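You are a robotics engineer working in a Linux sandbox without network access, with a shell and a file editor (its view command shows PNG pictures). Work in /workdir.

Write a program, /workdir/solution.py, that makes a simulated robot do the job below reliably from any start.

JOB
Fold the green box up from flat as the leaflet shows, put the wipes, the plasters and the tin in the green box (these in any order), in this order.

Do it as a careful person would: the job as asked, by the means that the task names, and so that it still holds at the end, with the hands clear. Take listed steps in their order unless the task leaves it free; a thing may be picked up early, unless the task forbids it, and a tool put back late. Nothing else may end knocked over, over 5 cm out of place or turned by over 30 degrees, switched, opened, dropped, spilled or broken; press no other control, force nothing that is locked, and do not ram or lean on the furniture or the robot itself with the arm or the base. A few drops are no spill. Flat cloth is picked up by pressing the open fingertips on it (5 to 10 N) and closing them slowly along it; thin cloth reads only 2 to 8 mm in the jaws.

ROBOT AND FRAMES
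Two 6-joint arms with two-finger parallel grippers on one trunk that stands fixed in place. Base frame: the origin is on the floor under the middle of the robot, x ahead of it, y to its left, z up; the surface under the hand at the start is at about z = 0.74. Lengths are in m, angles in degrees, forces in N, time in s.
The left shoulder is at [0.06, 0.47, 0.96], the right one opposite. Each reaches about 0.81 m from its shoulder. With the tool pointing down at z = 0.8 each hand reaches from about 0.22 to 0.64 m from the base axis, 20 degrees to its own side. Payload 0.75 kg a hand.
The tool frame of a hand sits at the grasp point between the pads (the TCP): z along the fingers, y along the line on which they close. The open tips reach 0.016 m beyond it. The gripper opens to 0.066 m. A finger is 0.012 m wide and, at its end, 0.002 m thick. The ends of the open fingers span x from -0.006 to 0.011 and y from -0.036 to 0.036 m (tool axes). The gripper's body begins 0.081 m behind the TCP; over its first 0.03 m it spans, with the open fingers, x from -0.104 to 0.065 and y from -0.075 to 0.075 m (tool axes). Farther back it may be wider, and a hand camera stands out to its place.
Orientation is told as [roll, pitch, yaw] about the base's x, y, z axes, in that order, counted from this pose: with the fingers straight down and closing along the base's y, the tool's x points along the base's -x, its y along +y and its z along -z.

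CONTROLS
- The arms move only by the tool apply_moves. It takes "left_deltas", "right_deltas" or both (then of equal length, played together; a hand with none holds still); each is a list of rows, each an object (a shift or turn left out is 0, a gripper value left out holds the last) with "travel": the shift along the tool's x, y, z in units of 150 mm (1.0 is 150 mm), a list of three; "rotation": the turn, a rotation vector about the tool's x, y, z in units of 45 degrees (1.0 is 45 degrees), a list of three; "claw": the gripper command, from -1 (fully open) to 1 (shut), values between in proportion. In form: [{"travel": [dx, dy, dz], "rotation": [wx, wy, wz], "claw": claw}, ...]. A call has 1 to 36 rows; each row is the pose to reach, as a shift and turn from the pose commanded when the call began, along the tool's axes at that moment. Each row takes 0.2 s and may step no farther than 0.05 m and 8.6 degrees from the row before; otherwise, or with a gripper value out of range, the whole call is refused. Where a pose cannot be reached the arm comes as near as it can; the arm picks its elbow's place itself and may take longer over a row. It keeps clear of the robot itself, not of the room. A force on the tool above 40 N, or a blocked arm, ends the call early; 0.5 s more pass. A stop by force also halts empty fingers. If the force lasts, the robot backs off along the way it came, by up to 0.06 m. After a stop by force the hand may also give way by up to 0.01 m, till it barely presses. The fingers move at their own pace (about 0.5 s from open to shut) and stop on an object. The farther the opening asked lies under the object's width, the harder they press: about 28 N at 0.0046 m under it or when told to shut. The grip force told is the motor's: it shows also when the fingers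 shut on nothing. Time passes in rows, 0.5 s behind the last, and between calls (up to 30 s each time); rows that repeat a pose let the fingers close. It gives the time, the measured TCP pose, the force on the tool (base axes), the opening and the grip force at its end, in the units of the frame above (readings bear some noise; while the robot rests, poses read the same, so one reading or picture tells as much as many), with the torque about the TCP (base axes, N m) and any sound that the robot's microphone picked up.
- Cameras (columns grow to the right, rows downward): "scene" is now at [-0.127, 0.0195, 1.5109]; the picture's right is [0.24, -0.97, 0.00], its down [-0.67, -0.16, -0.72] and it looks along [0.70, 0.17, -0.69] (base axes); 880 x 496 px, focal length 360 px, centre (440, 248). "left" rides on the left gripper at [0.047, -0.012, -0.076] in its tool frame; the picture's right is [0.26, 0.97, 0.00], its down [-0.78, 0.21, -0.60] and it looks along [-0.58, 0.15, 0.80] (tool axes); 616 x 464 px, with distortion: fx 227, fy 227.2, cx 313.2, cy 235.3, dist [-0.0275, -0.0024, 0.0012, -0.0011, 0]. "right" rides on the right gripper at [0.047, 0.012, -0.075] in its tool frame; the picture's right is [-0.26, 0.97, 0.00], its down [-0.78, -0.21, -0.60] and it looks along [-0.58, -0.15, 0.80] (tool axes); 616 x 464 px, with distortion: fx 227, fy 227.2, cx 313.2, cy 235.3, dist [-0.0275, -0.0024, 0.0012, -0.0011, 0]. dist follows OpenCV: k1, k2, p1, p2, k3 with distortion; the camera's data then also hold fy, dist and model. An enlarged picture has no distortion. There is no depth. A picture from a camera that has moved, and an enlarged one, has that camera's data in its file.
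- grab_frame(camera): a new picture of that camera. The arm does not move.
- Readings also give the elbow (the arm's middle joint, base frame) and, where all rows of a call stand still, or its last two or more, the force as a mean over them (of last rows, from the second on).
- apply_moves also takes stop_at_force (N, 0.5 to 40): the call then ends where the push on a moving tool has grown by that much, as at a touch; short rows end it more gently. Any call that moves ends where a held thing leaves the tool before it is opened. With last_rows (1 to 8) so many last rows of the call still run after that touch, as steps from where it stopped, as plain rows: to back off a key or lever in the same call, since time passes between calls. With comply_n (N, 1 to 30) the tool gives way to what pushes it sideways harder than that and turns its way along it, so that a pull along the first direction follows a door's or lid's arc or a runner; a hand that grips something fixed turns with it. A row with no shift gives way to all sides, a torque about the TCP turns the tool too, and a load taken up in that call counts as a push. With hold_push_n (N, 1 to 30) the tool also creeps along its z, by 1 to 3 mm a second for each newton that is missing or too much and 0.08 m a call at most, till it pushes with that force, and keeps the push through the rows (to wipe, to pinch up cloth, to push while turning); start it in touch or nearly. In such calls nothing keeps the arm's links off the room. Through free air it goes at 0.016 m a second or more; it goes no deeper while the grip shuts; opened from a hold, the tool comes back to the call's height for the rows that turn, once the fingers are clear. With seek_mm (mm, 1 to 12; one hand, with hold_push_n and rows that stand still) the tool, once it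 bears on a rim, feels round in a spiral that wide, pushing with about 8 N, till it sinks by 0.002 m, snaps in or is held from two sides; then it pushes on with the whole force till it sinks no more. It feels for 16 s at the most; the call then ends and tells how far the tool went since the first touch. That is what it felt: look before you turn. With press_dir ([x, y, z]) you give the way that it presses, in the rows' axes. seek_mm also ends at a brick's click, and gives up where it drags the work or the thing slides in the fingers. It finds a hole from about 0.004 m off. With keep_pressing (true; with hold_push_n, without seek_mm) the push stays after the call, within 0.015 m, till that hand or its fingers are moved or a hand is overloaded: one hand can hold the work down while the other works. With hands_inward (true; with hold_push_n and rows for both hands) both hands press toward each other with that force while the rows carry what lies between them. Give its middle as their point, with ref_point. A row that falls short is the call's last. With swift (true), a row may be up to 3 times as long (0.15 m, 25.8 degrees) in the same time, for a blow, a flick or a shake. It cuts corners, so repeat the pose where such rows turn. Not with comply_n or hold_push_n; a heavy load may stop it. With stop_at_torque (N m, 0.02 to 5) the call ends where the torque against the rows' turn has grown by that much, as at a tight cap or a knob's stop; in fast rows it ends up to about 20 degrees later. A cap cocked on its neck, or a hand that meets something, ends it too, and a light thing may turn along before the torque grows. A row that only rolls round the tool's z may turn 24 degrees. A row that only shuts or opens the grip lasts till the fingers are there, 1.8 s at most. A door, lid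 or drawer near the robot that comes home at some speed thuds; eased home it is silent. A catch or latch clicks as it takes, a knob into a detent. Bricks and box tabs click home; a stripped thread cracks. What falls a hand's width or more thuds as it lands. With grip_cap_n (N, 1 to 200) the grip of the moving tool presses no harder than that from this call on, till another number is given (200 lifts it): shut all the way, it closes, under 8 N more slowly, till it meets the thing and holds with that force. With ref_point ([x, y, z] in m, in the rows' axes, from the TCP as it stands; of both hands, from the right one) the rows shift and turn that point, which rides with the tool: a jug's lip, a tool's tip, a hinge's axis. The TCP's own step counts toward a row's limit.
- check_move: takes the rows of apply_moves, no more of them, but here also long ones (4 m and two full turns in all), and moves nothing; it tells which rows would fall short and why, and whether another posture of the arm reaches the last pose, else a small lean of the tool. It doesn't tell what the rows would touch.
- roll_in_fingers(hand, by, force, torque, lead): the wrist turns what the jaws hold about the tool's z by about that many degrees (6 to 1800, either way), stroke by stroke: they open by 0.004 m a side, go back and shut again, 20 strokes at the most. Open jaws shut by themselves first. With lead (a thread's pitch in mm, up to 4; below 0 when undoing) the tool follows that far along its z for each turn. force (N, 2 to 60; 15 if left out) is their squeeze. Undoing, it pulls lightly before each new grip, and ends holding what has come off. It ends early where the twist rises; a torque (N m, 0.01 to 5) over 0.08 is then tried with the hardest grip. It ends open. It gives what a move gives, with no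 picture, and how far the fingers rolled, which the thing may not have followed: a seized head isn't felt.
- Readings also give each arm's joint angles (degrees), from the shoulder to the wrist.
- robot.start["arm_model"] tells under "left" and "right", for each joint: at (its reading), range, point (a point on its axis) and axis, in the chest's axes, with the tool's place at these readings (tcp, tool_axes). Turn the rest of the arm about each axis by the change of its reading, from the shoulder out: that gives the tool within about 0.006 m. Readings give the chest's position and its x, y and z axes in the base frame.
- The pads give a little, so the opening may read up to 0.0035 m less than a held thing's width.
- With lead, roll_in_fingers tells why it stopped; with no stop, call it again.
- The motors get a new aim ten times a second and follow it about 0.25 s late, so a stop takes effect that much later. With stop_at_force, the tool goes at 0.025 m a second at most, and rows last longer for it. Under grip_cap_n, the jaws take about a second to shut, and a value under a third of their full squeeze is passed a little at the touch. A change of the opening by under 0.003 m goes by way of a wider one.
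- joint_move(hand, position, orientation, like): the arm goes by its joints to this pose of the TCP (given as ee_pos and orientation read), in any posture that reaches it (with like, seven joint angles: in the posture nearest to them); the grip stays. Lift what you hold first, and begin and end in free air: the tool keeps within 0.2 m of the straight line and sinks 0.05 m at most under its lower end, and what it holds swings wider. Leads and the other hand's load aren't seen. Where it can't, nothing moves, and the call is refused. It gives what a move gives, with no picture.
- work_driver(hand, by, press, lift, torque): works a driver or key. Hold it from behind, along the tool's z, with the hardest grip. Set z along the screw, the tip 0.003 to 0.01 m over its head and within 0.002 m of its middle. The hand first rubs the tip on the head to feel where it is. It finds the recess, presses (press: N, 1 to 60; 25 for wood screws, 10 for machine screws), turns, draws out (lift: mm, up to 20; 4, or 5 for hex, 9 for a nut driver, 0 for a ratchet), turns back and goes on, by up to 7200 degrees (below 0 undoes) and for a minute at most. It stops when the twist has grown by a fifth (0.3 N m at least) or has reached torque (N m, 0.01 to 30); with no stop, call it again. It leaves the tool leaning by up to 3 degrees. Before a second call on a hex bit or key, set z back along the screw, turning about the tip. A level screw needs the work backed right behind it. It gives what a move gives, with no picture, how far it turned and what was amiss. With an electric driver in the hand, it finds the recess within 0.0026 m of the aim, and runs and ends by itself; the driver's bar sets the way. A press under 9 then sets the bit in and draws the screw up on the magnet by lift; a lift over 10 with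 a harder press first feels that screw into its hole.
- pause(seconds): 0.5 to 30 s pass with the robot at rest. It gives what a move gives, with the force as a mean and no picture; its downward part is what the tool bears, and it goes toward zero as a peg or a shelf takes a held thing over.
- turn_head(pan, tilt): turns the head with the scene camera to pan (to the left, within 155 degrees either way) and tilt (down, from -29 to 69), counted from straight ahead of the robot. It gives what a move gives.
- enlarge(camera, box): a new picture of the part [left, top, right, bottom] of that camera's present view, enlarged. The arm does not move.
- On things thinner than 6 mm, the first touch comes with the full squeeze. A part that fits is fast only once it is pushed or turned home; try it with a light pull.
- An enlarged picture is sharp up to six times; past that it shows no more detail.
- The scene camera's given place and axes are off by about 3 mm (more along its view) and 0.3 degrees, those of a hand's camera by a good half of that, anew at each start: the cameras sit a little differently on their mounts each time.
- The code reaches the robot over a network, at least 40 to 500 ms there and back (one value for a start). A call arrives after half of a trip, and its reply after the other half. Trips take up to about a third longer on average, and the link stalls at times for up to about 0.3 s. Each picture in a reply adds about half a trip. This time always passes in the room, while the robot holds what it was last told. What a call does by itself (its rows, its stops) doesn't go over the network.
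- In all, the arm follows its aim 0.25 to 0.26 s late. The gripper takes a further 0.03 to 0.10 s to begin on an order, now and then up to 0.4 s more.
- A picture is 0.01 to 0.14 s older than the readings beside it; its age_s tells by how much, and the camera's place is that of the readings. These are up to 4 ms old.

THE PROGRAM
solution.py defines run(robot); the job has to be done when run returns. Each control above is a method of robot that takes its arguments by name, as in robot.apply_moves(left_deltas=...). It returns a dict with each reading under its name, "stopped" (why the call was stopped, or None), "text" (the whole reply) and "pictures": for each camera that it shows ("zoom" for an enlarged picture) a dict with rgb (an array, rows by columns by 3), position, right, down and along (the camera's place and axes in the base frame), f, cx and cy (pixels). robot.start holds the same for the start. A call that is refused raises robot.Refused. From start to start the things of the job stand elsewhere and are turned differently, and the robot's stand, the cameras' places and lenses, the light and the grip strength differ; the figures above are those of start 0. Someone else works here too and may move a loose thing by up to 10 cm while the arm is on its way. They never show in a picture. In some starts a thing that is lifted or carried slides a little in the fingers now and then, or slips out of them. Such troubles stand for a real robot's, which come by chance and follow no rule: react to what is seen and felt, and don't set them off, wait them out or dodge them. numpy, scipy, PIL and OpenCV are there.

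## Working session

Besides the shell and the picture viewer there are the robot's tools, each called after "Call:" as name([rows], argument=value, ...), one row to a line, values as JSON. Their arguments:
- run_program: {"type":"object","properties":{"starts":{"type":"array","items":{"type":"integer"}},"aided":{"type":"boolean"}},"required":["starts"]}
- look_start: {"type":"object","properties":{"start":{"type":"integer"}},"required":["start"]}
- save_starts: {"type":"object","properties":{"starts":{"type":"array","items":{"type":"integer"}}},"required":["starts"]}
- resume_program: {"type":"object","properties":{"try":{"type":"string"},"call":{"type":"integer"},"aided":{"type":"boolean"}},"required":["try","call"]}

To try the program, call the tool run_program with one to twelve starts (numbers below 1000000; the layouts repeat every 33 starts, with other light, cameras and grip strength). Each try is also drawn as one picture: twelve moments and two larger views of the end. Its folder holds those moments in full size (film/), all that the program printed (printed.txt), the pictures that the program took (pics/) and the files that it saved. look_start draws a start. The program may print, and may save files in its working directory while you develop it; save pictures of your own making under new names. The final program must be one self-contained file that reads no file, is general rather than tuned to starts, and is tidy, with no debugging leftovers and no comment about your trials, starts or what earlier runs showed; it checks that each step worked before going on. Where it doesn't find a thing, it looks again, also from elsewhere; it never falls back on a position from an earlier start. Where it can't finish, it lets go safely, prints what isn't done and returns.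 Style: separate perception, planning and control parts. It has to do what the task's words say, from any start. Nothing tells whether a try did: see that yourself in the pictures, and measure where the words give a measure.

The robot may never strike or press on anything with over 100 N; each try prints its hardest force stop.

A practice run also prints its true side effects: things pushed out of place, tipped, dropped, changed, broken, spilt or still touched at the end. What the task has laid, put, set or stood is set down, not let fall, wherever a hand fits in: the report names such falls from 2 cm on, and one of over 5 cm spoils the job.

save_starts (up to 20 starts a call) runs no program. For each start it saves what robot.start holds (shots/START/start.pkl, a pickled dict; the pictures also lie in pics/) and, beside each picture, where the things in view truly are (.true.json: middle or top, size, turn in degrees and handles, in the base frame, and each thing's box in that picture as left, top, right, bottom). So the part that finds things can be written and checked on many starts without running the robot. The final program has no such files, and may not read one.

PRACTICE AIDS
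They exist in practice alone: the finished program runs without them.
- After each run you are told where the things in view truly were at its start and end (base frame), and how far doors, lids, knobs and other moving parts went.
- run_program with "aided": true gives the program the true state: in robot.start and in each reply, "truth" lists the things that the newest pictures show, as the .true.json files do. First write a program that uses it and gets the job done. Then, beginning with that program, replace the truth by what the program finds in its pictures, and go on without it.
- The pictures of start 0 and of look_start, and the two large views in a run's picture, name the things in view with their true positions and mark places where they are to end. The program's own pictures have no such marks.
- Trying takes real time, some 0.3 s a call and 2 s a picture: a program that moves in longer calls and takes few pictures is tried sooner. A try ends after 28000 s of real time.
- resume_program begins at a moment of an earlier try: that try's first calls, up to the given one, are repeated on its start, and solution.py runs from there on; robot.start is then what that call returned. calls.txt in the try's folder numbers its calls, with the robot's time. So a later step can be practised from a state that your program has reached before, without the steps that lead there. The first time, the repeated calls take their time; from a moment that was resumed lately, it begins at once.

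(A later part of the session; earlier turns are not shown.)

```bash
cd /workdir && cat src/g_ctl.py
```

```text
# ---------------------------------------------------------------------------------------------
# CONTROL
# ---------------------------------------------------------------------------------------------

PARK = {"left": (np.array([0.27, 0.50, 1.06]), R_DOWN), "right": (np.array([0.30, -0.45, 1.05]), R_DOWN)}
PINCH_PRESS, EAR_PRESS, GOODS_GRIP, UPRIGHT, CARRY_Z = 28, 18, 22, 89, TABLE_Z + 0.095
COMPLIANCE = np.array([0.8, 0.12, 0.15, 0.9, 0.3, 5.5])  # degrees per newton metre


class Interrupted(Exception):
    """A motion ended early or could not be made."""


class OutOfReach(Interrupted):
    """The arm cannot take up a pose."""


class SagModel:
    """Learns how far the soft joints rest from their aims: an offset, a load term and friction."""

    def __init__(self, hand):
        self.hand, self.slack = hand, np.zeros(6)
        self.weights = np.r_[np.zeros(6), 0, 0.13, 0.14, 0.45, 0.3, 0, np.ones(6)]
        self.C = np.diag(np.r_[[0.15] * 6, 0, 0.03, 0.05, 0.2, 0.2, 0, [0.25] * 6] ** 2)

    def loads(self, q):
        """Gravity torques, friction bands and the fingertips' Jacobian (millimetres and degrees)."""
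        p, R, axes, points = chain(self.hand, q)
        masses = ((points[1:3].mean(0), 0.8, 1), (points[2:4].mean(0), 0.9, 2), (p - 0.125 * R[:, 2], 1.0, 5))
        torque = sum(9.8 * mass * (np.cross(centre - points, -Z) * axes).sum(1) * (np.arange(6) <= last)
                     for centre, mass, last in masses)
        band = np.array([0.13, 0.13 + 0.08 * abs(torque[1]), 0.4, 0.2, 0.22, 0.17])
        return torque, band, np.r_[np.cross(axes, p + R @ TIP - points).T * RAD / MM, axes.T]

    def aim(self, q, push):
        """The aim that brings the joints to q; push tells which way each of them is moving."""
        torque, band, _ = self.loads(q)
        offset, load, friction = self.weights.reshape(3, 6)
        return q - offset - load * torque + friction * band * push

    def advance(self, before, after):
        self.slack = np.clip(self.slack + (after - before) / self.loads(after)[1], -1, 1)

    def learn(self, aim, p, R, within=15):
        """Takes in where the hand has come to rest; tells whether that is near where it was expected."""
        torque, band, J = self.loads(aim)
        p0, R0 = chain(self.hand, aim)[:2]
        H = np.c_[J, J * torque, -J * band * self.slack]
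        miss = np.r_[(p + R @ TIP - p0 - R0 @ TIP) / MM, rotvec(R @ R0.T)] - H @ self.weights
        if np.linalg.norm(miss[:3]) > within:
            return False
        self.C[:6, :6] += np.diag([0.06, 0.05, 0.05, 0.06, 0.06, 0.06]) ** 2
        K = self.C @ H.T @ np.linalg.inv(H @ self.C @ H.T + np.diag([0.7, 0.7, 0.8, 0.4, 0.4, 0.4]) ** 2)
        self.weights, self.C = self.weights + K @ miss, self.C - K @ H @ self.C
        return True


class Arm:
    """Moves one hand through true poses; a waypoint is (position, axes) with or without an opening."""

    def __init__(self, rig, hand):
        self.rig, self.hand, self.sag = rig, hand, SagModel(hand)
        self.wanted = self.aim = None
        self.push, self.opening = np.zeros(6), FULL_OPEN
        self.pressing, self.trim, self.idle_force = 0, np.zeros(3), np.zeros(3)
        self.load = self.origin = None

    def told(self, name):
        return self.rig.readings[f"{self.hand}_{name}"]

    @property
    def reading(self):
        return np.array(self.told("ee_pos")), rpy(*self.told("orientation")), np.delete(self.told("joint angles"), 2)

    @property
    def width(self):
        return self.told("gripper_width")

    @property
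    def holding(self):
        return self.load is not None and abs(self.width - self.load.size[1]) < 0.008

    def true_pose(self, reading):
        p, R = self.rig.belief.true_tool(self.hand, reading)[:2]
        return p + R @ TIP, R

    @property
    def pose(self):
        return self.true_pose(self.reading)

    @property
    def goal(self):
        return self.true_pose((*chain(self.hand, self.wanted)[:2], self.wanted))

    def joints(self, p, R):
        q, spare = self.rig.belief.as_read(self.hand, p - R @ TIP, R)[:2]
        if spare < 0.001 or (q < JOINT_LOW - [0, 0, 0, 0, 4, 0]).any() or (q > JOINT_HIGH).any():
            raise OutOfReach("out of reach")
        return q

    def rest_here(self):
        self.aim, self.pressing = self.reading[:2], 0
        self.wanted = posture(self.hand, *self.aim)[0]

    def command(self, p, R):
        """Sets the commanded pose outright, with the elbow up; tells whether the arm went there."""
        angles = Rotation.from_matrix(R @ R_DOWN.T).as_euler("xyz", degrees=True)
        like = np.insert(posture(self.hand, p, R)[0], 2, 0)
        try:
            stopped = self.rig.call("joint_move", hand=self.hand, position=list(p), orientation=list(angles),
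                                    like=list(like))["stopped"]
        except Interrupted:
            stopped = True
        self.aim = p, R
        if stopped:
            self.rest_here()
        return not stopped

    def take_over(self, pose=None):
        """Starts afresh from a known commanded pose: the present one, unless another is given."""
        if self.command(*(pose or self.reading[:2])):
            self.wanted, self.pressing = posture(self.hand, *self.aim)[0], 0

    def follow(self, way, step=0.025, loaded=False, press=0, **options):
        """Goes along straight pieces, with the jaws whichever way round is nearer.

        loaded: the hand touches something; press: it pushes straight down with this force all the way.
        """
        rows, (p0, R0) = [], self.goal
        for p, R, *opening in way:
            R = R if R[:, 1] @ R0[:, 1] > 0 else R @ HALF_TURN
            w = rotvec(R0.T @ R)
            count = int(max(1, np.ceil(np.linalg.norm(p - p0) / step), np.ceil(np.linalg.norm(w) / 6)))
            rows += [(self.joints(p0 + (p - p0) * t, R0 @ turn(w * t)), opening[0] if opening else None)
                     for t in np.arange(1, count + 1) / count]
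            p0, R0 = p, R
        self.play(rows, loaded or press > 0, press, options)

    def go(self, *waypoint, **options):
        self.follow([waypoint], **options)

    def rise(self, height, **options):
        p, R = self.goal
        self.go(p + Z * height, R, **options)

    def back_off(self, distance, **options):
        self.go(*above(self.goal, distance), **options)

    def swing_path(self, p, R, floor):
        """Joint angles on the way to a pose: all joints turn evenly, but the fingertips stay above the floor."""
        last, path = self.joints(p, R), []
        for q in np.linspace(self.wanted, last, 2 + int(np.abs(last - self.wanted).max() / 2))[1:]:
            place, axes = self.true_pose((*chain(self.hand, q)[:2], q))
            path.append(self.joints(place + Z * (floor - place[2]), axes) if place[2] < floor - MM else q)
        return path

    def swing(self, path, opening=None, step=0.035, loaded=False):
        rows, (p0, R0) = [], chain(self.hand, self.wanted)[:2]
        for q, following in zip(path, path[1:]):
            p, R = chain(self.hand, following)[:2]
            if np.linalg.norm(p - p0) > step or np.linalg.norm(rotvec(R0.T @ R)) > 7:
                rows.append((q, opening))
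                p0, R0 = chain(self.hand, q)[:2]
        self.play(rows + [(path[-1], opening)], loaded, 0, {})

    def settle(self):
        for _ in range(2):
            if np.linalg.norm(self.pose[0] - self.goal[0]) > MM:
                self.go(*self.goal)

    def bear(self, force, sideways=True):
        """Presses straight down where the hand stands, and trims the push by what the motors feel."""
        if force != self.pressing:
            self.go(*self.goal, press=force)
        for _ in range(3):
            excess = self.told("wrist_force") - self.idle_force - Z * force
            excess[:2] *= sideways
            if np.linalg.norm(excess[:2]) > 3 or excess[2] < -2.5 or min(excess[2], -self.trim[2]) > 5:
                self.trim = np.clip(self.trim + excess * [0.5, 0.5, 0.8], -16, [16, 16, 0])
                self.go(*self.goal, press=force)

    def play(self, rows, loaded, press, options):
        last = self.wanted if press else posture(self.hand, *self.reading[:2])[0]
        before, aims = posture(self.hand, *self.aim)[0], []
        if np.abs(np.diff([self.wanted] + [q for q, _ in rows], axis=0)).max() > 90:
            raise OutOfReach("the wrist would have to wind round")
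        self.trim = self.trim * (press > 0)
        rising = np.arange(self.pressing + 7, press + 7, 7).clip(max=press)
        for force, q, opening in [(force, last, None) for force in rising] + [(press, *row) for row in rows]:
            effort = (self.trim - Z * force) @ self.sag.loads(q)[2][:3] * MM / RAD
            self.push, last = np.clip(self.push + (q - last) / 0.1, -1, 1), q
            if force:
                self.push = np.where(np.abs(effort) > 0.1 * force, np.sign(effort), self.push)
            if opening is not None and (abs(opening - self.opening) > 0.0031 or opening in (0, FULL_OPEN)):
                self.opening = opening
            aim = self.sag.aim(q, self.push) + COMPLIANCE * effort
            aims += [(between, self.opening) for between in short_steps(self.hand, before, aim)]
            before, self.pressing = aim, force
        done = 0
        while done < len(aims):
            done += self.send(aims[done:done + 36], options)
        self.wanted = last
        if not loaded:
            if not self.sag.learn(aims[-1][0], *self.reading[:2]) and self.command(*self.aim):
                self.sag.learn(aims[-1][0], *self.reading[:2], 40 if self.pose[0][2] > CARRY_Z else 15)
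            self.idle_force = np.array(self.told("wrist_force"))

    def send(self, aims, options):
        """Plays up to 36 aims and returns how many of them are done."""
        (p0, R0), rows, before = self.aim, [], posture(self.hand, *self.aim)[0]
        for q, opening in aims:
            p, R = chain(self.hand, q)[:2]
            rows.append({"travel": list(R0.T @ (p - p0) / 0.15), "rotation": list(rotvec(R0.T @ R) / 45),
                         "claw": claw(opening)})
            self.sag.advance(before, q)
            before = q
        reply = self.rig.call("apply_moves", **{self.hand + "_deltas": rows}, **options)
        self.aim = p, R
        if reply["stopped"]:
            self.rest_here()
            if "left the tool" not in reply["stopped"] or self.load and not self.holding:
                raise Interrupted(reply["stopped"])
            row = re.search(r"row (\d+)", reply["stopped"])
            return max(1, int(row.group(1)) - 1) if row else len(aims)
        if any("reach" in key for key in reply):
            self.take_over()
            raise OutOfReach("a pose was not reached")
        return len(aims)

    def grip(self, opening, force=200):
        """Opens or shuts the jaws with the arm at rest; returns their width."""
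        self.opening = opening
        if self.rig.call("apply_moves", **{self.hand + "_deltas": [{"claw": claw(opening)}]}, grip_cap_n=force)["stopped"]:
            self.aim = self.reading[:2]
        return self.width


def short_steps(hand, start, end):
    """Joint angles from start to end, so close together that each makes one row."""
    (p0, R0), (p1, R1) = chain(hand, start)[:2], chain(hand, end)[:2]
    count = 1 + int(max(np.linalg.norm(p1 - p0) / 0.047, np.linalg.norm(rotvec(R0.T @ R1)) / 8.2))
    return np.linspace(start, end, count + 1)[1:]


def claw(opening):
    return float(np.clip(1 - 2 * opening / FULL_OPEN, -1, 1))


class Rig:
    """The robot with its latest readings, its two arms and the belief about where things are."""

    def __init__(self, robot):
        self.robot, self.readings, self.belief = robot, robot.start, Belief()
        self.arms = {hand: Arm(self, hand) for hand in SHOULDER}
        self.clicks, self.overview = 0, None

    def call(self, name, **arguments):
        try:
            reply = getattr(self.robot, name)(**arguments)
        except self.robot.Refused as refusal:
            raise Interrupted(f"{name} was refused: {refusal}") from None
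        if "left_ee_pos" in reply:
            self.readings = reply
        self.clicks += str(reply.get("heard")).count("click")
        return reply

    def picture(self, camera):
        data = self.call("grab_frame", camera=camera)["pictures"][camera]
        pic = Picture(data, camera, self.arms[camera].reading if camera in self.arms else None)
        self.belief.locate(pic)
        if camera == "scene":
            self.overview = pic
        return pic

    def close_up(self, point, half=80):
        """An enlarged picture from the scene camera around a point."""
        rows, columns = self.overview.colour.shape[:2]
        halves = np.array([half * columns / rows, half])
        middle = np.clip(self.overview.project(point), halves, [columns, rows] - halves)
        frame = [int(value) for value in np.r_[middle - halves, middle + halves]]
        pic = Picture(self.call("enlarge", camera="scene", box=frame)["pictures"]["zoom"], "scene")
        self.belief.locate(pic)
        return pic


def keep_jaws(way):
    return [waypoint[:2] for waypoint in way]


def jaws_late(way):
    """The jaws answer sooner than the arm, so each opening is ordered one row later."""
    return [way[0][:2]] + [(*pose[:2], earlier[2]) for pose, earlier in zip(way[1:] + way[-1:], way)]


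def take_card(arm, pose, opening, force=200):
    """Comes down over an upright panel and shuts the jaws on it."""
    arm.go(*above(pose, 0.05), opening)
    arm.go(*pose)
    arm.settle()
    if not 0.0007 < arm.grip(0, force) < 0.008:
        raise Interrupted("no card between the fingers")


def pinch_wall(arm, box, wall, roll):
    """Pinches a lying wall between its crease and its edge, and rolls the hand so that the edge comes up."""
    section = Section(box, wall)

    def hold(height, angle, width=66):
        return section.hold(INNER, -4.5, height, angle, width)

    arm.follow([hold(40, roll), hold(6, roll)])
    arm.settle()
    arm.go(*hold(1.4, roll), loaded=True)
    arm.bear(18)
    arm.bear(18 + np.clip(PINCH_PRESS - arm.told("wrist_force")[2], 0, 11))
    width = arm.grip(0, 12) / MM
    if width > 15:
        for last, easing in ((20, 0), (44, 6)):
            arm.follow(keep_jaws(hold(1.4, angle, width - 1) for angle in np.linspace(roll, last, 7)[1:]),
                       press=arm.pressing - easing)
            roll = last
    arm.follow([hold(4, roll, width)[:2], hold(8, roll), hold(8, roll)], loaded=True)
    arm.follow([hold(25, roll / 2), hold(70, 0)])


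def raise_wall(arm, box, wall):
    """With one fingertip on the base, shuts the jaws under a slanting wall so that it stands up."""
    section, z = Section(box, wall), 1.4
    arm.follow([section.hold(INNER, -8, height, 0, 66) for height in (40, 6)])
    arm.settle()
    arm.go(*section.hold(INNER, -8, z, 1, 66), loaded=True)
    arm.bear(16)
    arm.follow(section.path(INNER, (-8, z, 1, 66), (-8, z, 5, 30), (-8, z, 30, 8)), press=16, grip_cap_n=12)
    arm.follow(section.path(INNER, (-8, z, 30, 8), (-8, 4, 30, 8), (-8, 7, 0, 48)), loaded=True)
    arm.rise(0.085)


def bend_wall(arm, box, wall):
    """Bends a wall far inward, so that it springs back to nearly upright."""
    take_card(arm, bend_pose(box, wall, box.angle[wall]), 0.036, 12)
    for start, stop in ((box.angle[wall], 128), (128, WALL_BEND), (WALL_BEND, 91)):
        arm.follow([bend_pose(box, wall, angle) for angle in np.linspace(start, stop, 12)[1:]], loaded=True)
    arm.grip(0.04)
    arm.back_off(0.06)


def fold_ear(arm, box, ear):
    """Turns an ear far inward by rolling the wrist, and lets it go where it rests."""
    take_card(arm, ear_pose(box, ear, box.angle[ear]), 0.024)
    for start, stop in ((box.angle[ear], EAR_BEND), (EAR_BEND, 84)):
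        angles = np.linspace(start, stop, 2 + int(abs(stop - start) / 5.8))[1:]
        arm.follow([ear_pose(box, ear, angle) for angle in angles], loaded=True)
    arm.grip(0.024)
    arm.rise(0.08)


def tip_box(arm, box, end, wall):
    """Stands the box on one end and lays it back, so that the table creases that end's flap."""
    take_card(arm, tip_pose(box, end, wall, 0), 0.03)
    arc = [tip_pose(box, end, wall, angle) for angle in np.linspace(0, TIPPING, 22)]
    try:
        arm.follow(arc[1:], loaded=True)
    finally:
        reached = np.argmin([np.linalg.norm(p - arm.goal[0]) for p, _ in arc])
        arm.follow(arc[reached::-1], loaded=True)
    arm.grip(0.03)
    arm.back_off(0.09)


def slide_box(arm, box, path, wall):
    """Slides the box along the path by one of its walls."""
    take_card(arm, wall_grasp(box, wall, height=36), 0.03)
    arm.follow([wall_grasp(box.moved(spot), wall, height=36) for spot in path[1:]], loaded=True, step=0.012)
    arm.grip(0.03)
    arm.back_off(0.08)


def drag_box(arm, box, path, x):
    """Drags the lying card along the path under both fingertips."""
    arm.go(*above(press_pose(box, x), 0.005), FULL_OPEN)
    arm.settle()
    arm.go(*press_pose(box, x), loaded=True)
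    for first in range(1, len(path), 2):
        arm.bear(14, sideways=False)
        arm.follow([press_pose(box.moved(spot), x) for spot in path[first:first + 2]], press=14, step=0.008)
    arm.go(arm.pose[0] + Z * 0.01, arm.goal[1], loaded=True)
    arm.rise(0.07)


def hold_ears(arm, box, end, lean):
    """Holds the box down by the sloping tops of two ears; returns how far along the ears the fingertips stand."""
    along = next((u for u in range(42, 52) if ear_hold(box, end, lean, u)[2] < FULL_OPEN - MM), 52)
    p, R, width = ear_hold(box, end, lean, along)
    arm.go(p + Z * 0.008, R, min(width, FULL_OPEN))
    arm.settle()
    arm.go(p, R, loaded=True)
    arm.bear(EAR_PRESS - 6)
    return along


def draw_walls_up(arm, box, end, lean, along):
    """Pushes the ears in over the base and closes the fingers on them, which draws both long walls upright."""
    start, inward = np.array([box.angle["F"], box.angle["B"]]), -Section(box, end).outward
    count, lag = max(1, int((UPRIGHT - start.mean()) / 2.6)), 0.006
    for front, back in np.r_[[start], np.linspace(start, [UPRIGHT, UPRIGHT], count + 1)]:
        p, R, width = ear_hold(box.folded(F=front, B=back, **{end + "F": 89, end + "B": 89}), end, lean, along)
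        arm.go(p + inward * lag, R, width, press=arm.pressing)
        arm.bear(EAR_PRESS, sideways=False)
        lag = np.clip(lag + (p - arm.pose[0]) @ inward, 0, 0.018)


def level_walls(arm, box):
    """Closes further on the ears, and leans toward the one whose wall stands out more."""
    (p, R), front, back = arm.goal, box.angle["F"], box.angle["B"]
    missing = UPRIGHT - (front + back) / 2
    closing = np.clip(1.6 * missing, 3.2, 8) * MM if missing > 1 else 0
    arm.go(p - Z * closing / 2, rot(box.R[:, 0], np.clip(1.2 * (back - front), -6, 6)) @ R, arm.opening - closing,
           press=EAR_PRESS)
    arm.bear(EAR_PRESS, sideways=False)


def hold_end(arm, box, end, lean):
    """Holds the box down by the top of a locked end."""
    arm.go(*anchor_pose(box, end, lean, -3.5, 68), 0.05)
    arm.settle()
    arm.go(*anchor_pose(box, end, lean, -3.5, 59), loaded=True)
    arm.bear(12)


def lift_flap(arm, box, end):
    """Stands a creased end flap upright with the back of the inner finger, a curled one with the outer finger."""
    section, keys = Section(box, end), lift_keys(box, end)
    arm.follow([section.hold(INNER, *key) for key in keys[:2]])
    arm.follow(section.path(INNER, *keys[1:]), loaded=True)


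def push_flap_over(arm, box, end):
    """Bends an upright flap over the ears, and brings the outer finger up against the outer wall."""
    section = Section(box, end)
    arm.follow(section.path(INNER, *PUSH_OVER[:3]), loaded=True)
    arm.follow(jaws_late(section.path(INNER, *PUSH_OVER[2:])), loaded=True)


def roll_flap(arm, box, end):
    """Turns the inner wall down between the fingers and strokes the tabs into their slots."""
    section, keys = Section(box, end), PUSH_OVER[-1:] + ROLL_IN
    for pair in zip(keys, keys[1:]):
        arm.follow(section.path(INNER, *pair), loaded=True, grip_cap_n=30)
    arm.grip(0.0085)
    for z in (17, 13):
        arm.go(*end_pose(box, end, 0, z), loaded=True)
    arm.grip(0.016)
    arm.grip(0.03)
    arm.go(*end_pose(box, end, 0, 125))


def press_end(arm, box, end):
    """Presses on the top of a rolled-in end with shut fingers, at one place after another, till both tabs click."""
    clicks = arm.rig.clicks
    arm.grip(0, 10)
    for y in (0, 32, -32):
        arm.follow([end_pose(box, end, y, z) for z in (72, 65)])
        arm.settle()
        arm.go(*end_pose(box, end, y, 60), loaded=True)
        arm.bear(20)
        arm.go(*end_pose(box, end, y, 72))
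        if arm.rig.clicks >= clicks + 2:
            break
    arm.go(*end_pose(box, end, 0, 125), FULL_OPEN)


def pick_up(arm, thing, grasp):
    """Comes down round one of the goods, shuts the jaws on it and lifts it over the box's rim."""
    pose = grasp.pose(thing)
    arm.go(*grasp.hover(thing, thing.top + grasp.dip + 0.008))
    arm.settle()
    arm.go(*pose, step=0.01)
    arm.grip(0, GOODS_GRIP)
    arm.load, arm.origin = thing, pose
    if not arm.holding:
        raise Interrupted(f"{thing.name}: not between the fingers")
    arm.follow([at_height(pose, pose[0][2] + 0.012), grasp.hover(thing, CARRY_Z)], step=0.012)


def set_down(arm, pose):
    """Lowers the load till it stands, opens the jaws just enough and rises."""
    arm.go(*at_height(pose, CARRY_Z))
    arm.settle()
    arm.go(pose[0] + Z * 0.03, pose[1], step=0.012)
    arm.settle()
    arm.follow([(pose[0] + Z * 0.006, pose[1]), (pose[0] - Z * 0.002, pose[1])], loaded=True, step=0.008)
    if not arm.holding:
        raise Interrupted(f"{arm.load.name}: slipped out")
    arm.grip(arm.load.size[1] + RELEASE)
    arm.load = None
    arm.follow([(pose[0] + Z * 0.025, pose[1]), at_height(pose, TRAVEL_Z)], step=0.012)


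FOLDS = {"pinch": pinch_wall, "raise": raise_wall, "bend": bend_wall, "ear": fold_ear, "tip": tip_box, "press": press_end}
```

```bash
cd /workdir && cat src/e_plan.py
```

```text
# ---------------------------------------------------------------------------------------------
# PLANNING
# ---------------------------------------------------------------------------------------------

TRAVEL_Z = TABLE_Z + 0.115
INNER, BETWEEN = -1, 0
WALL_BEND, EAR_BEND, TIPPING = 155, 155, 100
PUSH_OVER = ((-6, 86, -10, 66), (-32, 76, -18, 66), (-38, 69, -26, 66), (-38, 68, -28, 46))
ROLL_IN = tuple((x, z, roll, (2.5 - x) / np.cos(roll * RAD)) for x, z, roll in (
    (-39, 60, -26), (-37, 49, -20), (-33, 40, -14), (-35, 28, -6), (-34, 18, 0), (-27, 14, 0), (-20, 15, 0),
    (-14, 17, 0), (-10, 21, 0)))


def above(pose, distance):
    p, R = pose[:2]
    return p - R[:, 2] * distance, R


def at_height(pose, z, slant=0.0):
    """The pose straight above another, or drawn back a little toward the side that the hand leans to."""
    p, R = pose[:2]
    return p + (z - p[2]) * (Z - slant * R[:, 2] * [1, 1, 0]), R


class Section:
    """The upright plane across a crease of the base: x outward from the crease and z up, in millimetres."""

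    def __init__(self, box, side):
        outward = SIGN[side] * (Y if side in "FB" else X)
        self.origin = box.point("base", outward * [HALF_LENGTH, HALF_WIDTH, 0] * MM)
        self.outward = box.R @ outward
        self.axis, self.upright = np.cross(self.outward, Z), tool_axes(-Z, self.outward)

    def measure(self, point):
        return (point - self.origin) @ self.outward / MM, (point[2] - self.origin[2]) / MM

    def hold(self, finger, x, z, roll, width):
        """The waypoint with this fingertip at (x, z); a positive roll lifts the outer finger."""
        lean = rot(self.axis, roll)
        offset = self.outward * x + Z * z - finger * lean @ self.outward * width / 2
        return self.origin + offset * MM, lean @ self.upright, width * MM

    def path(self, finger, *keys):
        """Waypoints from key to key, each (x, z, roll, width)."""
        way = []
        for a, b in zip(np.array(keys), np.array(keys[1:])):
            x, z, roll, width = np.abs(b - a)
            count = int(max(1, width // 4, np.ceil(roll / 5), np.ceil(np.hypot(x, z) / 5)))
            way += [self.hold(finger, *key) for key in np.linspace(a, b, count + 1)[1:]]
        return way


def press_pose(box, x):
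    """Both open fingertips on the flat card, x along the box."""
    return box.point("base", [x * MM, 0, CARD / 2]), box.R @ R_DOWN


def bend_pose(box, wall, angle):
    return Section(box, wall).hold(BETWEEN, *polar(46, angle), np.clip(angle - 90, -15, 38), 0)[:2]


def ear_pose(box, ear, angle):
    box, sx, sy = box.folded(**{ear: angle}), SIGN[ear[0]], SIGN[ear[1]]
    R = box.frames[ear][1]
    return box.point(ear, np.array([134 * sx, 96 * sy, 0]) * MM), tool_axes(-sy * R[:, 1], R[:, 2])


def wall_grasp(box, wall, x=0, height=32, pitch=0):
    """A hold on a long wall, with the hand's camera toward the side that the hand leans to."""
    R, sy = box.frames[wall][1], SIGN[wall]
    axes = tool_axes(R @ [np.sin(pitch * RAD), -sy * np.cos(pitch * RAD), 0], R[:, 2])
    axes = axes @ HALF_TURN if axes[:, 0] @ R[:, 0] * pitch > 0 else axes
    return box.point(wall, np.array([x, sy * (HALF_WIDTH + height), 0]) * MM), axes


def tipped(box, end, angle, points):
    """Points of the box when it is tipped onto one end, and the turn that takes them there."""
    crease, lean = Section(box, end).origin, rot(box.R[:, 1] * SIGN[end], angle)
    return crease + (points - crease) @ lean.T + Z * 2 * MM * min(1, angle / 20), lean


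def tip_pose(box, end, wall, angle):
    p, R = wall_grasp(box, wall, 20 * SIGN[end], 22, 40 * SIGN[end])
    p, lean = tipped(box, end, angle, p)
    return p, lean @ R


def anchor_pose(box, end, lean, x, z, roll=0):
    """Both fingertips side by side over one end, with the hand leaning outward and its camera looking in."""
    section = Section(box, end)
    R = rot(box.R[:, 0], roll) @ rot(section.axis, -lean) @ tool_axes(-Z, section.axis)
    return section.origin + (section.outward * x + Z * z) * MM, R


def ear_hold(box, end, lean, along):
    """The waypoint with a fingertip on the sloping top of each ear of one end, this far along the ears."""
    front, back = (box.point(end + wall, np.array([(95 + along) * SIGN[end], (132.5 - 0.532 * along) * SIGN[wall], 0]) * MM)
                   for wall in "FB")
    apart = np.linalg.norm(back - front)
    roll = np.arcsin((back - front)[2] / apart) / RAD
    return (front + back) / 2, anchor_pose(box, end, lean, 0, 0, roll)[1], apart - 0.002


def end_pose(box, end, y, z):
    """The fingers across the double wall of one end, y along that wall."""
    p, R, _ = Section(box, end).hold(BETWEEN, -3.2, z, 0, 0)
    return p + box.R[:, 1] * y * MM, R


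def is_curled(box, end):
    return box.angle[end + "t"] + box.angle[end + "i"] > 85


def lift_keys(box, end):
    """Keys that come down behind a raised flap and carry it up along its arc."""
    if is_curled(box, end):
        arc = [polar(48, angle) + polar(66, 145) + [3, 0] for angle in np.linspace(box.angle[end + "o"] - 20, 70, 4)]
        return [(*point, -35, 66) for point in [arc[0] + [0, 55], *arc]] + [PUSH_OVER[-1]]
    x, z = Section(box, end).measure(box.point(end + "i", X * SIGN[end] * 0.2192))
    slope = np.arctan2(z, x) / RAD
    arc = [polar(np.hypot(x, z), angle) + [2, -16] for angle in np.linspace(slope, max(slope, 60), 3)]
    points = [(x + 14, max(z + 25, 110)), (x + 14, z - 16), *arc]
    return [(*point, -18, 66) for point in points] + [PUSH_OVER[0]]


def other(side):
    return {"L": "R", "R": "L", "F": "B", "B": "F"}[side]


class Way:
    """One way to do a step: the hand's key poses for a given box, the first of them in free air.

    support: points that have to lie on the table; swept: for each later key, points of the box that swing through the air.
    """

    def __init__(self, hand, keys, flip=False, support=(), swept=(), **options):
        self.hand, self.options, self.support, self.swept = hand, options, np.array(support), np.array(swept)
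        self.points = np.array([key[0] for key in keys])
        self.points[0, 2] = max(self.points[0, 2], TRAVEL_Z)
        self.axes = np.array([key[1] for key in keys]) @ (HALF_TURN if flip else np.eye(3))

    def start(self, box):
        return box.R @ self.points[0] + box.p * [1, 1, 0], box.R @ self.axes[0]


def either_way(hand, keys, **options):
    return [Way(hand, keys, flip, **options) for flip in (False, True)]


def far_corners(box, part, angles):
    """For each angle of a wall or an ear, the corners of the ears that swing widest with it."""
    ears = [ear for ear in EARS if ear.endswith(part)]
    return [np.concatenate([box.folded(**{part: angle}).point(ear, PANELS[ear]["corners"][3:]) for ear in ears])
            for angle in angles]


def lift_ways(box, wall):
    section = Section(box, wall)
    keys = [section.hold(INNER, -4.5, z, roll, 66) for z, roll in ((70, 0), (0, -2), (0, 20), (0, 45))]
    return [either_way("left", keys, support=[section.origin + section.outward * 0.06],
                       swept=far_corners(box, wall, (35, 60, 100)))]


def bend_ways(box, wall):
    angles = (box.angle[wall], 90, 128, WALL_BEND)
    keys = [bend_pose(box, wall, angle) for angle in angles]
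    return [either_way("left", [above(keys[0], 0.06)] + keys, swept=far_corners(box, wall, angles))]


def ear_ways(box, ear):
    keys = [ear_pose(box, ear, angle) for angle in np.linspace(box.angle[ear], EAR_BEND, 5)]
    return [either_way("left", [above(keys[0], 0.07)] + keys)]


def tip_ways(box, end):
    far = other(end)
    outline = np.concatenate([box.point(name, PANELS[name]["corners"]) for name in (far + "i", far + "F", far + "B")])
    angles = np.linspace(0, TIPPING, 5)
    swept = [tipped(box, end, angle, outline)[0] for angle in angles]
    support = [box.point("base", X * SIGN[end] * 0.15)]
    ways = []
    for wall in "FB":
        keys = [tip_pose(box, end, wall, angle) for angle in angles]
        ways.append(Way("left", [above(keys[0], 0.08)] + keys, support=support, swept=swept, wall=wall))
    return [ways]


def tuck_ways(box, end):
    section, keys = Section(box, end), [*lift_keys(box, end)[:2], *PUSH_OVER[::2], *ROLL_IN[2::3]]
    anchors = [Way("right", [anchor_pose(box, other(end), lean, x, z) for x, z in ((15, 105), (0, 38))], lean=lean)
               for lean in (15, 22, 30)]
    return [either_way("left", [section.hold(INNER, *key) for key in keys]), anchors]


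def press_ways(box, end):
    return [either_way("left", [end_pose(box, end, 0, z) for z in (125, 58)])]


def carry_ways(box):
    """Ways to move the box: by a wall that stands, else by pressing on the card, which cannot turn it."""
    walls = [wall for wall in "FB" if box.angle[wall] > 65]
    grasps = [(wall_grasp(box, wall, height=36), dict(wall=wall)) for wall in walls]
    presses = [(press_pose(box, x), dict(x=x)) for x in (0, -65, 65, -190, 190)]
    return [way for pose, options in grasps or presses for way in either_way("left", [above(pose, 0.07), pose], **options)]


class Step:
    """One fold: its kind, the part that it works on, and the crease angles that it should leave."""

    def __init__(self, kind, part, result):
        self.kind, self.part, self.result, self.name = kind, part, result, f"{kind} {part}"
        self.touches = ("F", "B", "L", "R") if kind == "tuck" else (part,)

    def ways(self, box):
        """For each hand that takes part, its possible ways, with the box at the origin."""
        build = {"pinch": lift_ways, "raise": lift_ways, "bend": bend_ways, "ear": ear_ways, "tip": tip_ways,
                 "tuck": tuck_ways, "press": press_ways}[self.kind]
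        return build(box.moved([0, 0, 0]), self.part)


def locked_angles(end):
    return {end + part: angle for part, angle in zip("otiFB", (89.5, 80, 99, 89.5, 89.5))}


def is_locked(box, end):
    return box.angle[end + "o"] > 80 and box.angle[end + "t"] + box.angle[end + "i"] > 165


def sprung_back(box):
    """The angles to which the creases return when the hands leave the box."""
    free = [end for end in "LR" if not is_locked(box, end)]
    most = {end + part: angle for end in free for part, angle in zip("oFB", (50, 80, 80))}
    most |= dict.fromkeys("FB", 77) if len(free) == 2 else {}
    return {name: min(box.angle[name], angle) for name, angle in most.items()}


def folds_to_do(box, latched=()):
    """The folds still missing, in the leaflet's order; those within one group may come in any order."""
    angle, groups = box.angle, []
    begun = any(angle[ear] > 40 for ear in EARS)
    for wall in sorted("FB", key=lambda name: -angle[name]):
        stages = (("pinch", 33, min(0.6 * angle[wall] + 20, 38)), ("raise", 48, 57), ("bend", 60 if begun else 70, 77))
        groups += [[Step(kind, wall, {wall: result})] for kind, done, result in stages if angle[wall] < done]
    ends = [end for end in "LR" if end not in latched and not is_locked(box, end)]
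    groups.append([Step("ear", ear, {ear: 76}) for ear in EARS if ear[0] in ends and angle[ear] < 62])
    groups.append([Step("tip", end, {end + "o": 42}) for end in ends if angle[end + "o"] < 27])
    groups.append([Step("press", end, {}) for end in "LR" if end not in ends and end not in latched])
    away = box.R[:, 0] @ (box.p - SHOULDER["right"])
    for end in sorted(ends, key=lambda name: -SIGN[name] * away):
        groups.append([Step("tuck", end, dict(locked_angles(end), F=86, B=86))])
    return [group for group in groups if group]


SLOTS = {"tin": (58, -12, 0), "plasters": (5, 15, 90), "wipes": (-47, 0, 90)}
TIP_HEIGHT, BODY = 0.011, 0.097
PITCHES, ROLLS = (0, 12, -12, 24, -24, 34, -34), (0, 9, -9, 15, -15, 19, -19)
PLAYS, RELEASE = (0.018, 0.011, 0.007), 0.006


def gripper_points(opening):
    """Points on the backs of the fingers and on the underside of the body, in tool axes from the fingertips."""
    fingers = [(sx * (0.008 + 0.1 * up), sy * (opening / 2 + 0.002 + 0.25 * up), -up)
               for up in np.linspace(0, BODY, 13) for sx in (-1, 0, 1) for sy in (-1, 1)]
    body = [(x, y, -BODY) for x in np.linspace(-0.108, 0.061, 12) for y in (-0.035, 0, 0.035)]
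    return np.array(fingers + body)


class Grasp:
    """A hold across a thing: the hand's spin about the upright, its lean along and across the jaws, its opening."""

    def __init__(self, thing, spin=0, pitch=0, roll=0, play=RELEASE):
        self.spin, self.pitch, self.roll, self.opening = spin, pitch, roll, min(thing.size[1] + play, FULL_OPEN)
        self.dip = self.opening / 2 * abs(np.sin(roll * RAD))
        self.height = max(TIP_HEIGHT, 0.003 + self.dip)
        self.play = (self.opening * np.cos(roll * RAD) - thing.size[1]) / 2
        self.fits = self.height + self.dip < thing.size[2] - 0.0055 and self.play > 0.0029 + self.dip / 8

    def pose(self, thing):
        R = rot(Z, thing.yaw + self.spin) @ R_DOWN @ rot(X, self.roll) @ rot(Y, self.pitch)
        depth = (thing.size[2] - self.height) / 2
        return np.r_[thing.p[:2], thing.top - depth] + R[:, 2] * depth / -R[2, 2], R

    def hover(self, thing, z):
        return at_height(self.pose(thing), z, 0.4)

    def points(self, thing):
        p, R = self.pose(thing)
        return p + gripper_points(self.opening) @ R.T


def free_slot(thing, packed):
    """The thing in the box at the origin, as near to its slot as leaves room for it and for the fingers."""
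    x, y, yaw = SLOTS[thing.name]
    centres = np.stack(np.meshgrid(np.arange(-64, 65, 2), np.arange(-36, 37, 3), [0]), -1).reshape(-1, 3) * MM
    away, found = np.linalg.norm(centres - np.array([x, y, 0]) * MM, axis=1), []
    for quarter in (0, 1):
        middle = thing.placed(Z * (FLOOR_Z + (CARD + thing.size[2]) / 2), rot(Z, yaw + 90 * quarter))
        filling = middle.p + (middle.edges()[::3] - middle.p) / 2
        P = centres[:, None] + np.r_[middle.edges()[::2], filling, Grasp(thing).points(middle)[:42]]
        room = np.min([Box(np.zeros(15)).room_inside(P)] + [body.distance(P) for body in packed], 0).min(1)
        rating = np.minimum(room, 0.003) - 0.03 * away - 0.002 * quarter
        found.append((rating.max(), middle.placed(middle.p + centres[rating.argmax()], middle.R)))
    return max(found, key=lambda option: option[0])[1]


ORIGIN = np.zeros(3), np.eye(3)


def frame_of(box):
    return box.p * [1, 1, 0], box.R


def lies_in(box, thing):
    """Whether the thing lies on the floor of the box."""
    return box.room_inside(thing.p) > 0.014 and thing.bottom < FLOOR_Z + 0.012 and thing.tilt < 15


class Packing:
    """Putting one of the goods into its slot by one of the given grasps; a step like the folds."""

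    def __init__(self, thing, grasps, slot):
        self.thing, self.grasps, self.slot, self.name, self.result = thing, grasps, slot, f"pack the {thing.name}", {}

    def ways(self, box):
        ways = []
        for hand, grasp in self.grasps:
            for spin in (0, 180):
                release = Grasp(self.thing, spin, grasp.pitch)
                p, R = release.pose(self.slot)
                if box.moved([0, 0, 0]).distance(release.points(self.slot)).min() > -0.003:
                    ways.append(Way(hand, [(p, R), (p, R)], grasp=grasp, release=release))
        return [ways]


HAND_PARTS = np.array([(-93, 0, -131, 42), (57, -12, -99, 22), (0, 40, -86, 55), (0, -40, -86, 55), (0, 0, -169, 61),
                       (0, 36, -16, 30), (0, -36, -16, 30)]) * MM
LINK_RADIUS = 0.04
JOINT_LOW, JOINT_HIGH = np.array([[-175, -104, 2, -175, 6, -175], [175, 70, 178, 175, 126, 175]])
JOINT_WORTH = np.array([3, 3, 3, 3, 2, 5]) * MM
DECK_FRONT, LOW_TOP, TALL_TOP = 0.157, 0.785, 1.02
ENOUGH, WANTED = 0.010, 0.022


def read_map(field, P):
    cells = np.clip(np.round(cell_of(P)).astype(int), 0, np.array(field.shape) - 1)
    return field[cells[..., 0], cells[..., 1]]


def at_spots(spots, points):
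    """Points given for a box at the origin, for the box at each spot (x, y, yaw); also the spots' turns."""
    turns = Rotation.from_rotvec(spots[:, 2:] * Z, degrees=True).as_matrix()
    return points @ turns.transpose(0, 2, 1) + spots[:, None] * [1, 1, 0], turns


class Planner:
    """Rates poses and places for the box by their margin: the least room to any limit, in metres."""

    def __init__(self, rig, table):
        self.rig, self.table, self.setbacks = rig, table, []

    def clearance(self, P, low_top=LOW_TOP):
        x, y, z = np.moveaxis(P, -1, 0)
        deck = gap(x - DECK_FRONT, np.abs(z - 0.796) - 0.026)
        off_axis = np.hypot(x - 0.06, np.abs(y) - 0.47)
        posts = np.minimum(gap(off_axis - 0.092, np.abs(z - 0.852) - 0.032), gap(off_axis - 0.03, np.abs(z - 0.95) - 0.07))
        low, tall = gap(read_map(self.table.to_low, P), z - low_top), gap(read_map(self.table.to_tall, P), z - TALL_TOP)
        return np.minimum(np.minimum(deck, posts), np.minimum(low, tall))

    def pose_margin(self, hand, p, R, parts=HAND_PARTS):
        """Margin of a run of poses (the last array axis but the poses' own), and points on the arm's links."""
        q, spare, wrist, elbow = self.rig.belief.as_read(hand, p - R @ TIP, R)
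        joints = (np.minimum(q - JOINT_LOW, JOINT_HIGH - q) * JOINT_WORTH).min(-1)
        room = self.clearance(p[..., None, :] + parts[:, :3] @ np.swapaxes(R, -1, -2)) - parts[:, 3]
        links = elbow[..., None, :] + (wrist - elbow)[..., None, :] * np.linspace(0, 1, 5)[:, None]
        near_limit = 4 * np.minimum(spare, joints + 0.006) - 0.018
        margin = np.minimum.reduce([spare, joints, near_limit, room.min(-1) + 0.005, self.clearance(links).min(-1) - LINK_RADIUS])
        smooth = (np.abs(np.diff(q, axis=-2)) < 100).all((-1, -2))
        return np.where(smooth, margin.min(-1), -1), links

    def is_clear(self, hand, path):
        """Whether a way through these joint angles keeps the hand as free as its two ends do, or free."""
        p, R = (np.array(part) for part in zip(*(chain(hand, q)[:2] for q in path)))
        parts = (p + R @ TIP)[:, None] + HAND_PARTS[:, :3] @ R.transpose(0, 2, 1)
        room = (self.clearance(parts) - HAND_PARTS[:, 3]).min(1)
        return room.min() > min(room[0], room[-1], 0.01) - 0.008

    def way_margin(self, way, spots):
        p, turns = at_spots(spots, way.points)
        margin, links = self.pose_margin(way.hand, p, turns[:, None] @ way.axes)
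        if len(way.support):
            margin = np.minimum(margin, read_map(self.table.to_rim, at_spots(spots, way.support)[0]).min(1))
        if len(way.swept):
            near = np.flatnonzero(margin > -0.02)
            swept = at_spots(spots[near], way.swept.reshape(-1, 3))[0].reshape(len(near), *way.swept.shape[:2], 1, 3)
            apart = np.linalg.norm(swept - links[near, 1:, None], axis=-1).min((1, 2, 3), initial=1) - LINK_RADIUS
            margin[near] = np.minimum.reduce([margin[near], apart, self.clearance(swept).min((1, 2, 3), initial=1)])
        return margin

    def aversion(self, step, spots):
        """A limit on the margin that is zero around the spots where this step has gone wrong."""
        apart = [np.linalg.norm(spots[:, :2] - spot[:2], axis=1) + np.abs(wrap(spots[:, 2] - spot[2])) * 1.5 * MM
                 for name, spot in self.setbacks if name == step.name]
        return np.maximum(np.min(apart + [np.ones(len(spots))], 0) - 0.02, 0)

    def step_margin(self, step, box, spots):
        hands = [np.max([self.way_margin(way, spots) for way in ways], 0) for ways in step.ways(box)]
        return np.min(hands + [self.aversion(step, spots)], 0)

    def best_ways(self, step, box, ample=0.04):
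        """The best way for each hand with the box where it is (the first with an ample margin), and their least margin."""
        def rating(way):
            return min(self.way_margin(way, box.state[None, :3])[0], ample)

        ways = [max(ways, key=rating) for ways in step.ways(box)]
        return ways, min(*map(rating, ways), self.aversion(step, box.state[None, :3])[0])

    def grasps(self, thing, bodies):
        """The best holds (hand, grasp) that keep clear of the other bodies, the most upright and roomy first."""
        plays = PLAYS if min(body.distance(thing.edges()).min() for body in bodies) < 0.025 else PLAYS[:1]
        grasps = [Grasp(thing, spin, pitch, roll, play) for spin in range(0, 360, 30 if thing.round else 180)
                  for pitch in PITCHES for roll in (ROLLS[:1] if thing.round else ROLLS) for play in plays]
        grasps = [grasp for grasp in grasps if grasp.fits]
        keys = np.array([(grasp.pose(thing)[0], grasp.hover(thing, TRAVEL_Z)[0]) for grasp in grasps])
        axes = np.array([[grasp.pose(thing)[1]] * 2 for grasp in grasps])
        P = np.array([grasp.points(thing) for grasp in grasps])
        apart = np.min([body.distance(P) for body in bodies], 0).min(1)
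        room = np.minimum(apart, self.clearance(P, np.where(gripper_points(0)[:, 2] < -0.06, LOW_TOP, 0)).min(1))
        ease = np.minimum(room + 0.002, [grasp.play for grasp in grasps]) + 0.1 * np.minimum(apart, 0.04)
        ease -= np.array([0.2 * abs(grasp.pitch) + 0.5 * abs(grasp.roll) + 12 * bool(grasp.roll) for grasp in grasps]) * MM
        rated = []
        for hand in SHOULDER:
            margin = self.pose_margin(hand, keys, axes, HAND_PARTS[4:5])[0]
            rated += [(min(margin[k], 0.025) + ease[k], hand, grasps[k]) for k in np.flatnonzero((margin > 0.002) & (room > -0.002))]
        rated.sort(key=lambda option: -option[0])
        return [(hand, grasp) for rating, hand, grasp in rated[:12] if rating > rated[0][0] - 0.008]

    def room(self, box, spots):
        """Margin of the box itself at each spot."""
        box = box.moved([0, 0, 0])
        outline = at_spots(spots, box.place(EDGE_PANEL, EDGE_POINT)[::5])[0]
        base = at_spots(spots, box.point("base", PANELS["base"]["corners"] * 0.8))[0]
        free = np.minimum(self.clearance(outline), outline[..., 0] - 0.07).min(1)
        return np.minimum(free, read_map(self.table.to_rim, base).min(1) + 0.015)

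    def routes(self, box):
        """A grid of spots around the box with, for each way to carry it, the cost and the trail to each spot."""
        axes = [np.arange(value - np.ceil(max(value - low, 0) / step) * step, max(high, value + step / 2), step)
                for value, low, high, step in ((box.p[0], 0.25, 0.52, 0.015), (box.p[1], -0.1, 0.52, 0.015))]
        spots = np.stack(np.meshgrid(*axes, box.yaw + np.arange(0, 360, 15), indexing="ij"), -1)
        index, spots = np.arange(spots[..., 0].size).reshape(spots.shape[:3]), spots.reshape(-1, 3)
        here, room = np.abs(spots - box.state[:3]).sum(1).argmin(), self.room(box, spots)
        padded = np.pad(index, ((1, 1), (1, 1), (0, 0)), constant_values=-1)
        hops = np.array(np.meshgrid(*[(-1, 0, 1)] * 3)).reshape(3, -1).T
        there = np.array([np.roll(padded, hop, (0, 1, 2))[1:-1, 1:-1].ravel() for hop in hops])
        length = np.linalg.norm(hops, axis=1)[:, None] * 0.015 * (1 + 1000 * np.maximum(0, 0.015 - room))
        usable = np.flatnonzero(room > min(room[here], 0) - 0.015)
        routes = []
        for way in carry_ways(box.moved([0, 0, 0])):
            turning, held, wrist = "wall" in way.options, np.zeros(len(spots), bool), np.zeros(len(spots))
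            tried = usable if turning else usable[spots[usable, 2] == box.yaw]
            margin = self.way_margin(way, spots[tried])
            held[tried] = margin > np.clip(margin[tried == here][0] - 0.001, -0.005, ENOUGH)
            p, turns = at_spots(spots[tried], way.points[-1:])
            wrist[tried] = self.rig.belief.as_read(way.hand, p[:, 0], turns @ way.axes[-1])[0][:, 5]
            linked = (there >= 0) & held & held[there] & (length > 0) & (np.abs(wrist - wrist[there]) < 90)
            graph = csr_matrix((length[linked], (there[linked], np.nonzero(linked)[1])), (len(spots),) * 2)
            cost, trail = dijkstra(graph, indices=here, return_predecessors=True)
            routes.append((cost + abs(way.options.get("x", 0)) * MM / 2 if held[here] else cost + np.inf, trail, way))
        return spots, routes

    def relocation(self, box, steps):
        """Where to take the box so that as many of the steps as possible fit: way, spots to pass, margin."""
        spots, routes = self.routes(box)
        costs = np.array([cost for cost, _, _ in routes])
        chosen, shape, least = np.flatnonzero(np.isfinite(costs.min(0))), box, None
        if not len(chosen):
            return None, [], -1
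        for step in steps:
            after = shape.folded(**step.result)
            margin = np.minimum(self.step_margin(step, shape, spots[chosen]),
                                np.minimum(self.room(shape, spots[chosen]), self.room(after, spots[chosen])) + 0.005)
            if least is None:
                fits, least = margin >= min(WANTED, margin.max() - 0.002), margin
            elif not (fits := margin >= WANTED).any():
                break
            chosen, least, shape = chosen[fits], np.minimum(least, margin)[fits], after
        best = (np.minimum(least, 0.04) * 20 - costs.min(0)[chosen]).argmax()
        _, trail, way = routes[costs[:, chosen[best]].argmin()]
        path = [chosen[best]]
        while trail[path[0]] >= 0:
            path.insert(0, trail[path[0]])
        path = np.c_[spots[path, :2], np.unwrap(spots[path, 2], period=360)]
        path[1:-1] = (path[:-2] + path[1:-1] + path[2:]) / 3
        return way, path, least[best]

    def view_pose(self, hand, point, roll=0, spin=0):
        """A pose from which the hand's camera looks at the point, or None."""
        heading = np.degrees(np.arctan2(*(point - SHOULDER[hand])[1::-1]))
        for lean in (-5, 5, -15, 15, 25, 35):
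            R = rot(Z, heading) @ rot(X, roll) @ rot(Y, -lean) @ rot(Z, spin) @ R_DOWN
            eye, ray = R @ [0.043, 0, -0.092], R @ [-0.5, 0, 0.87]
            p = point - eye + ray * (TABLE_Z + 0.135 + eye[2] - point[2]) / ray[2]
            if self.pose_margin(hand, p[None], R[None])[0] > WANTED:
                return p, R
        return None
```

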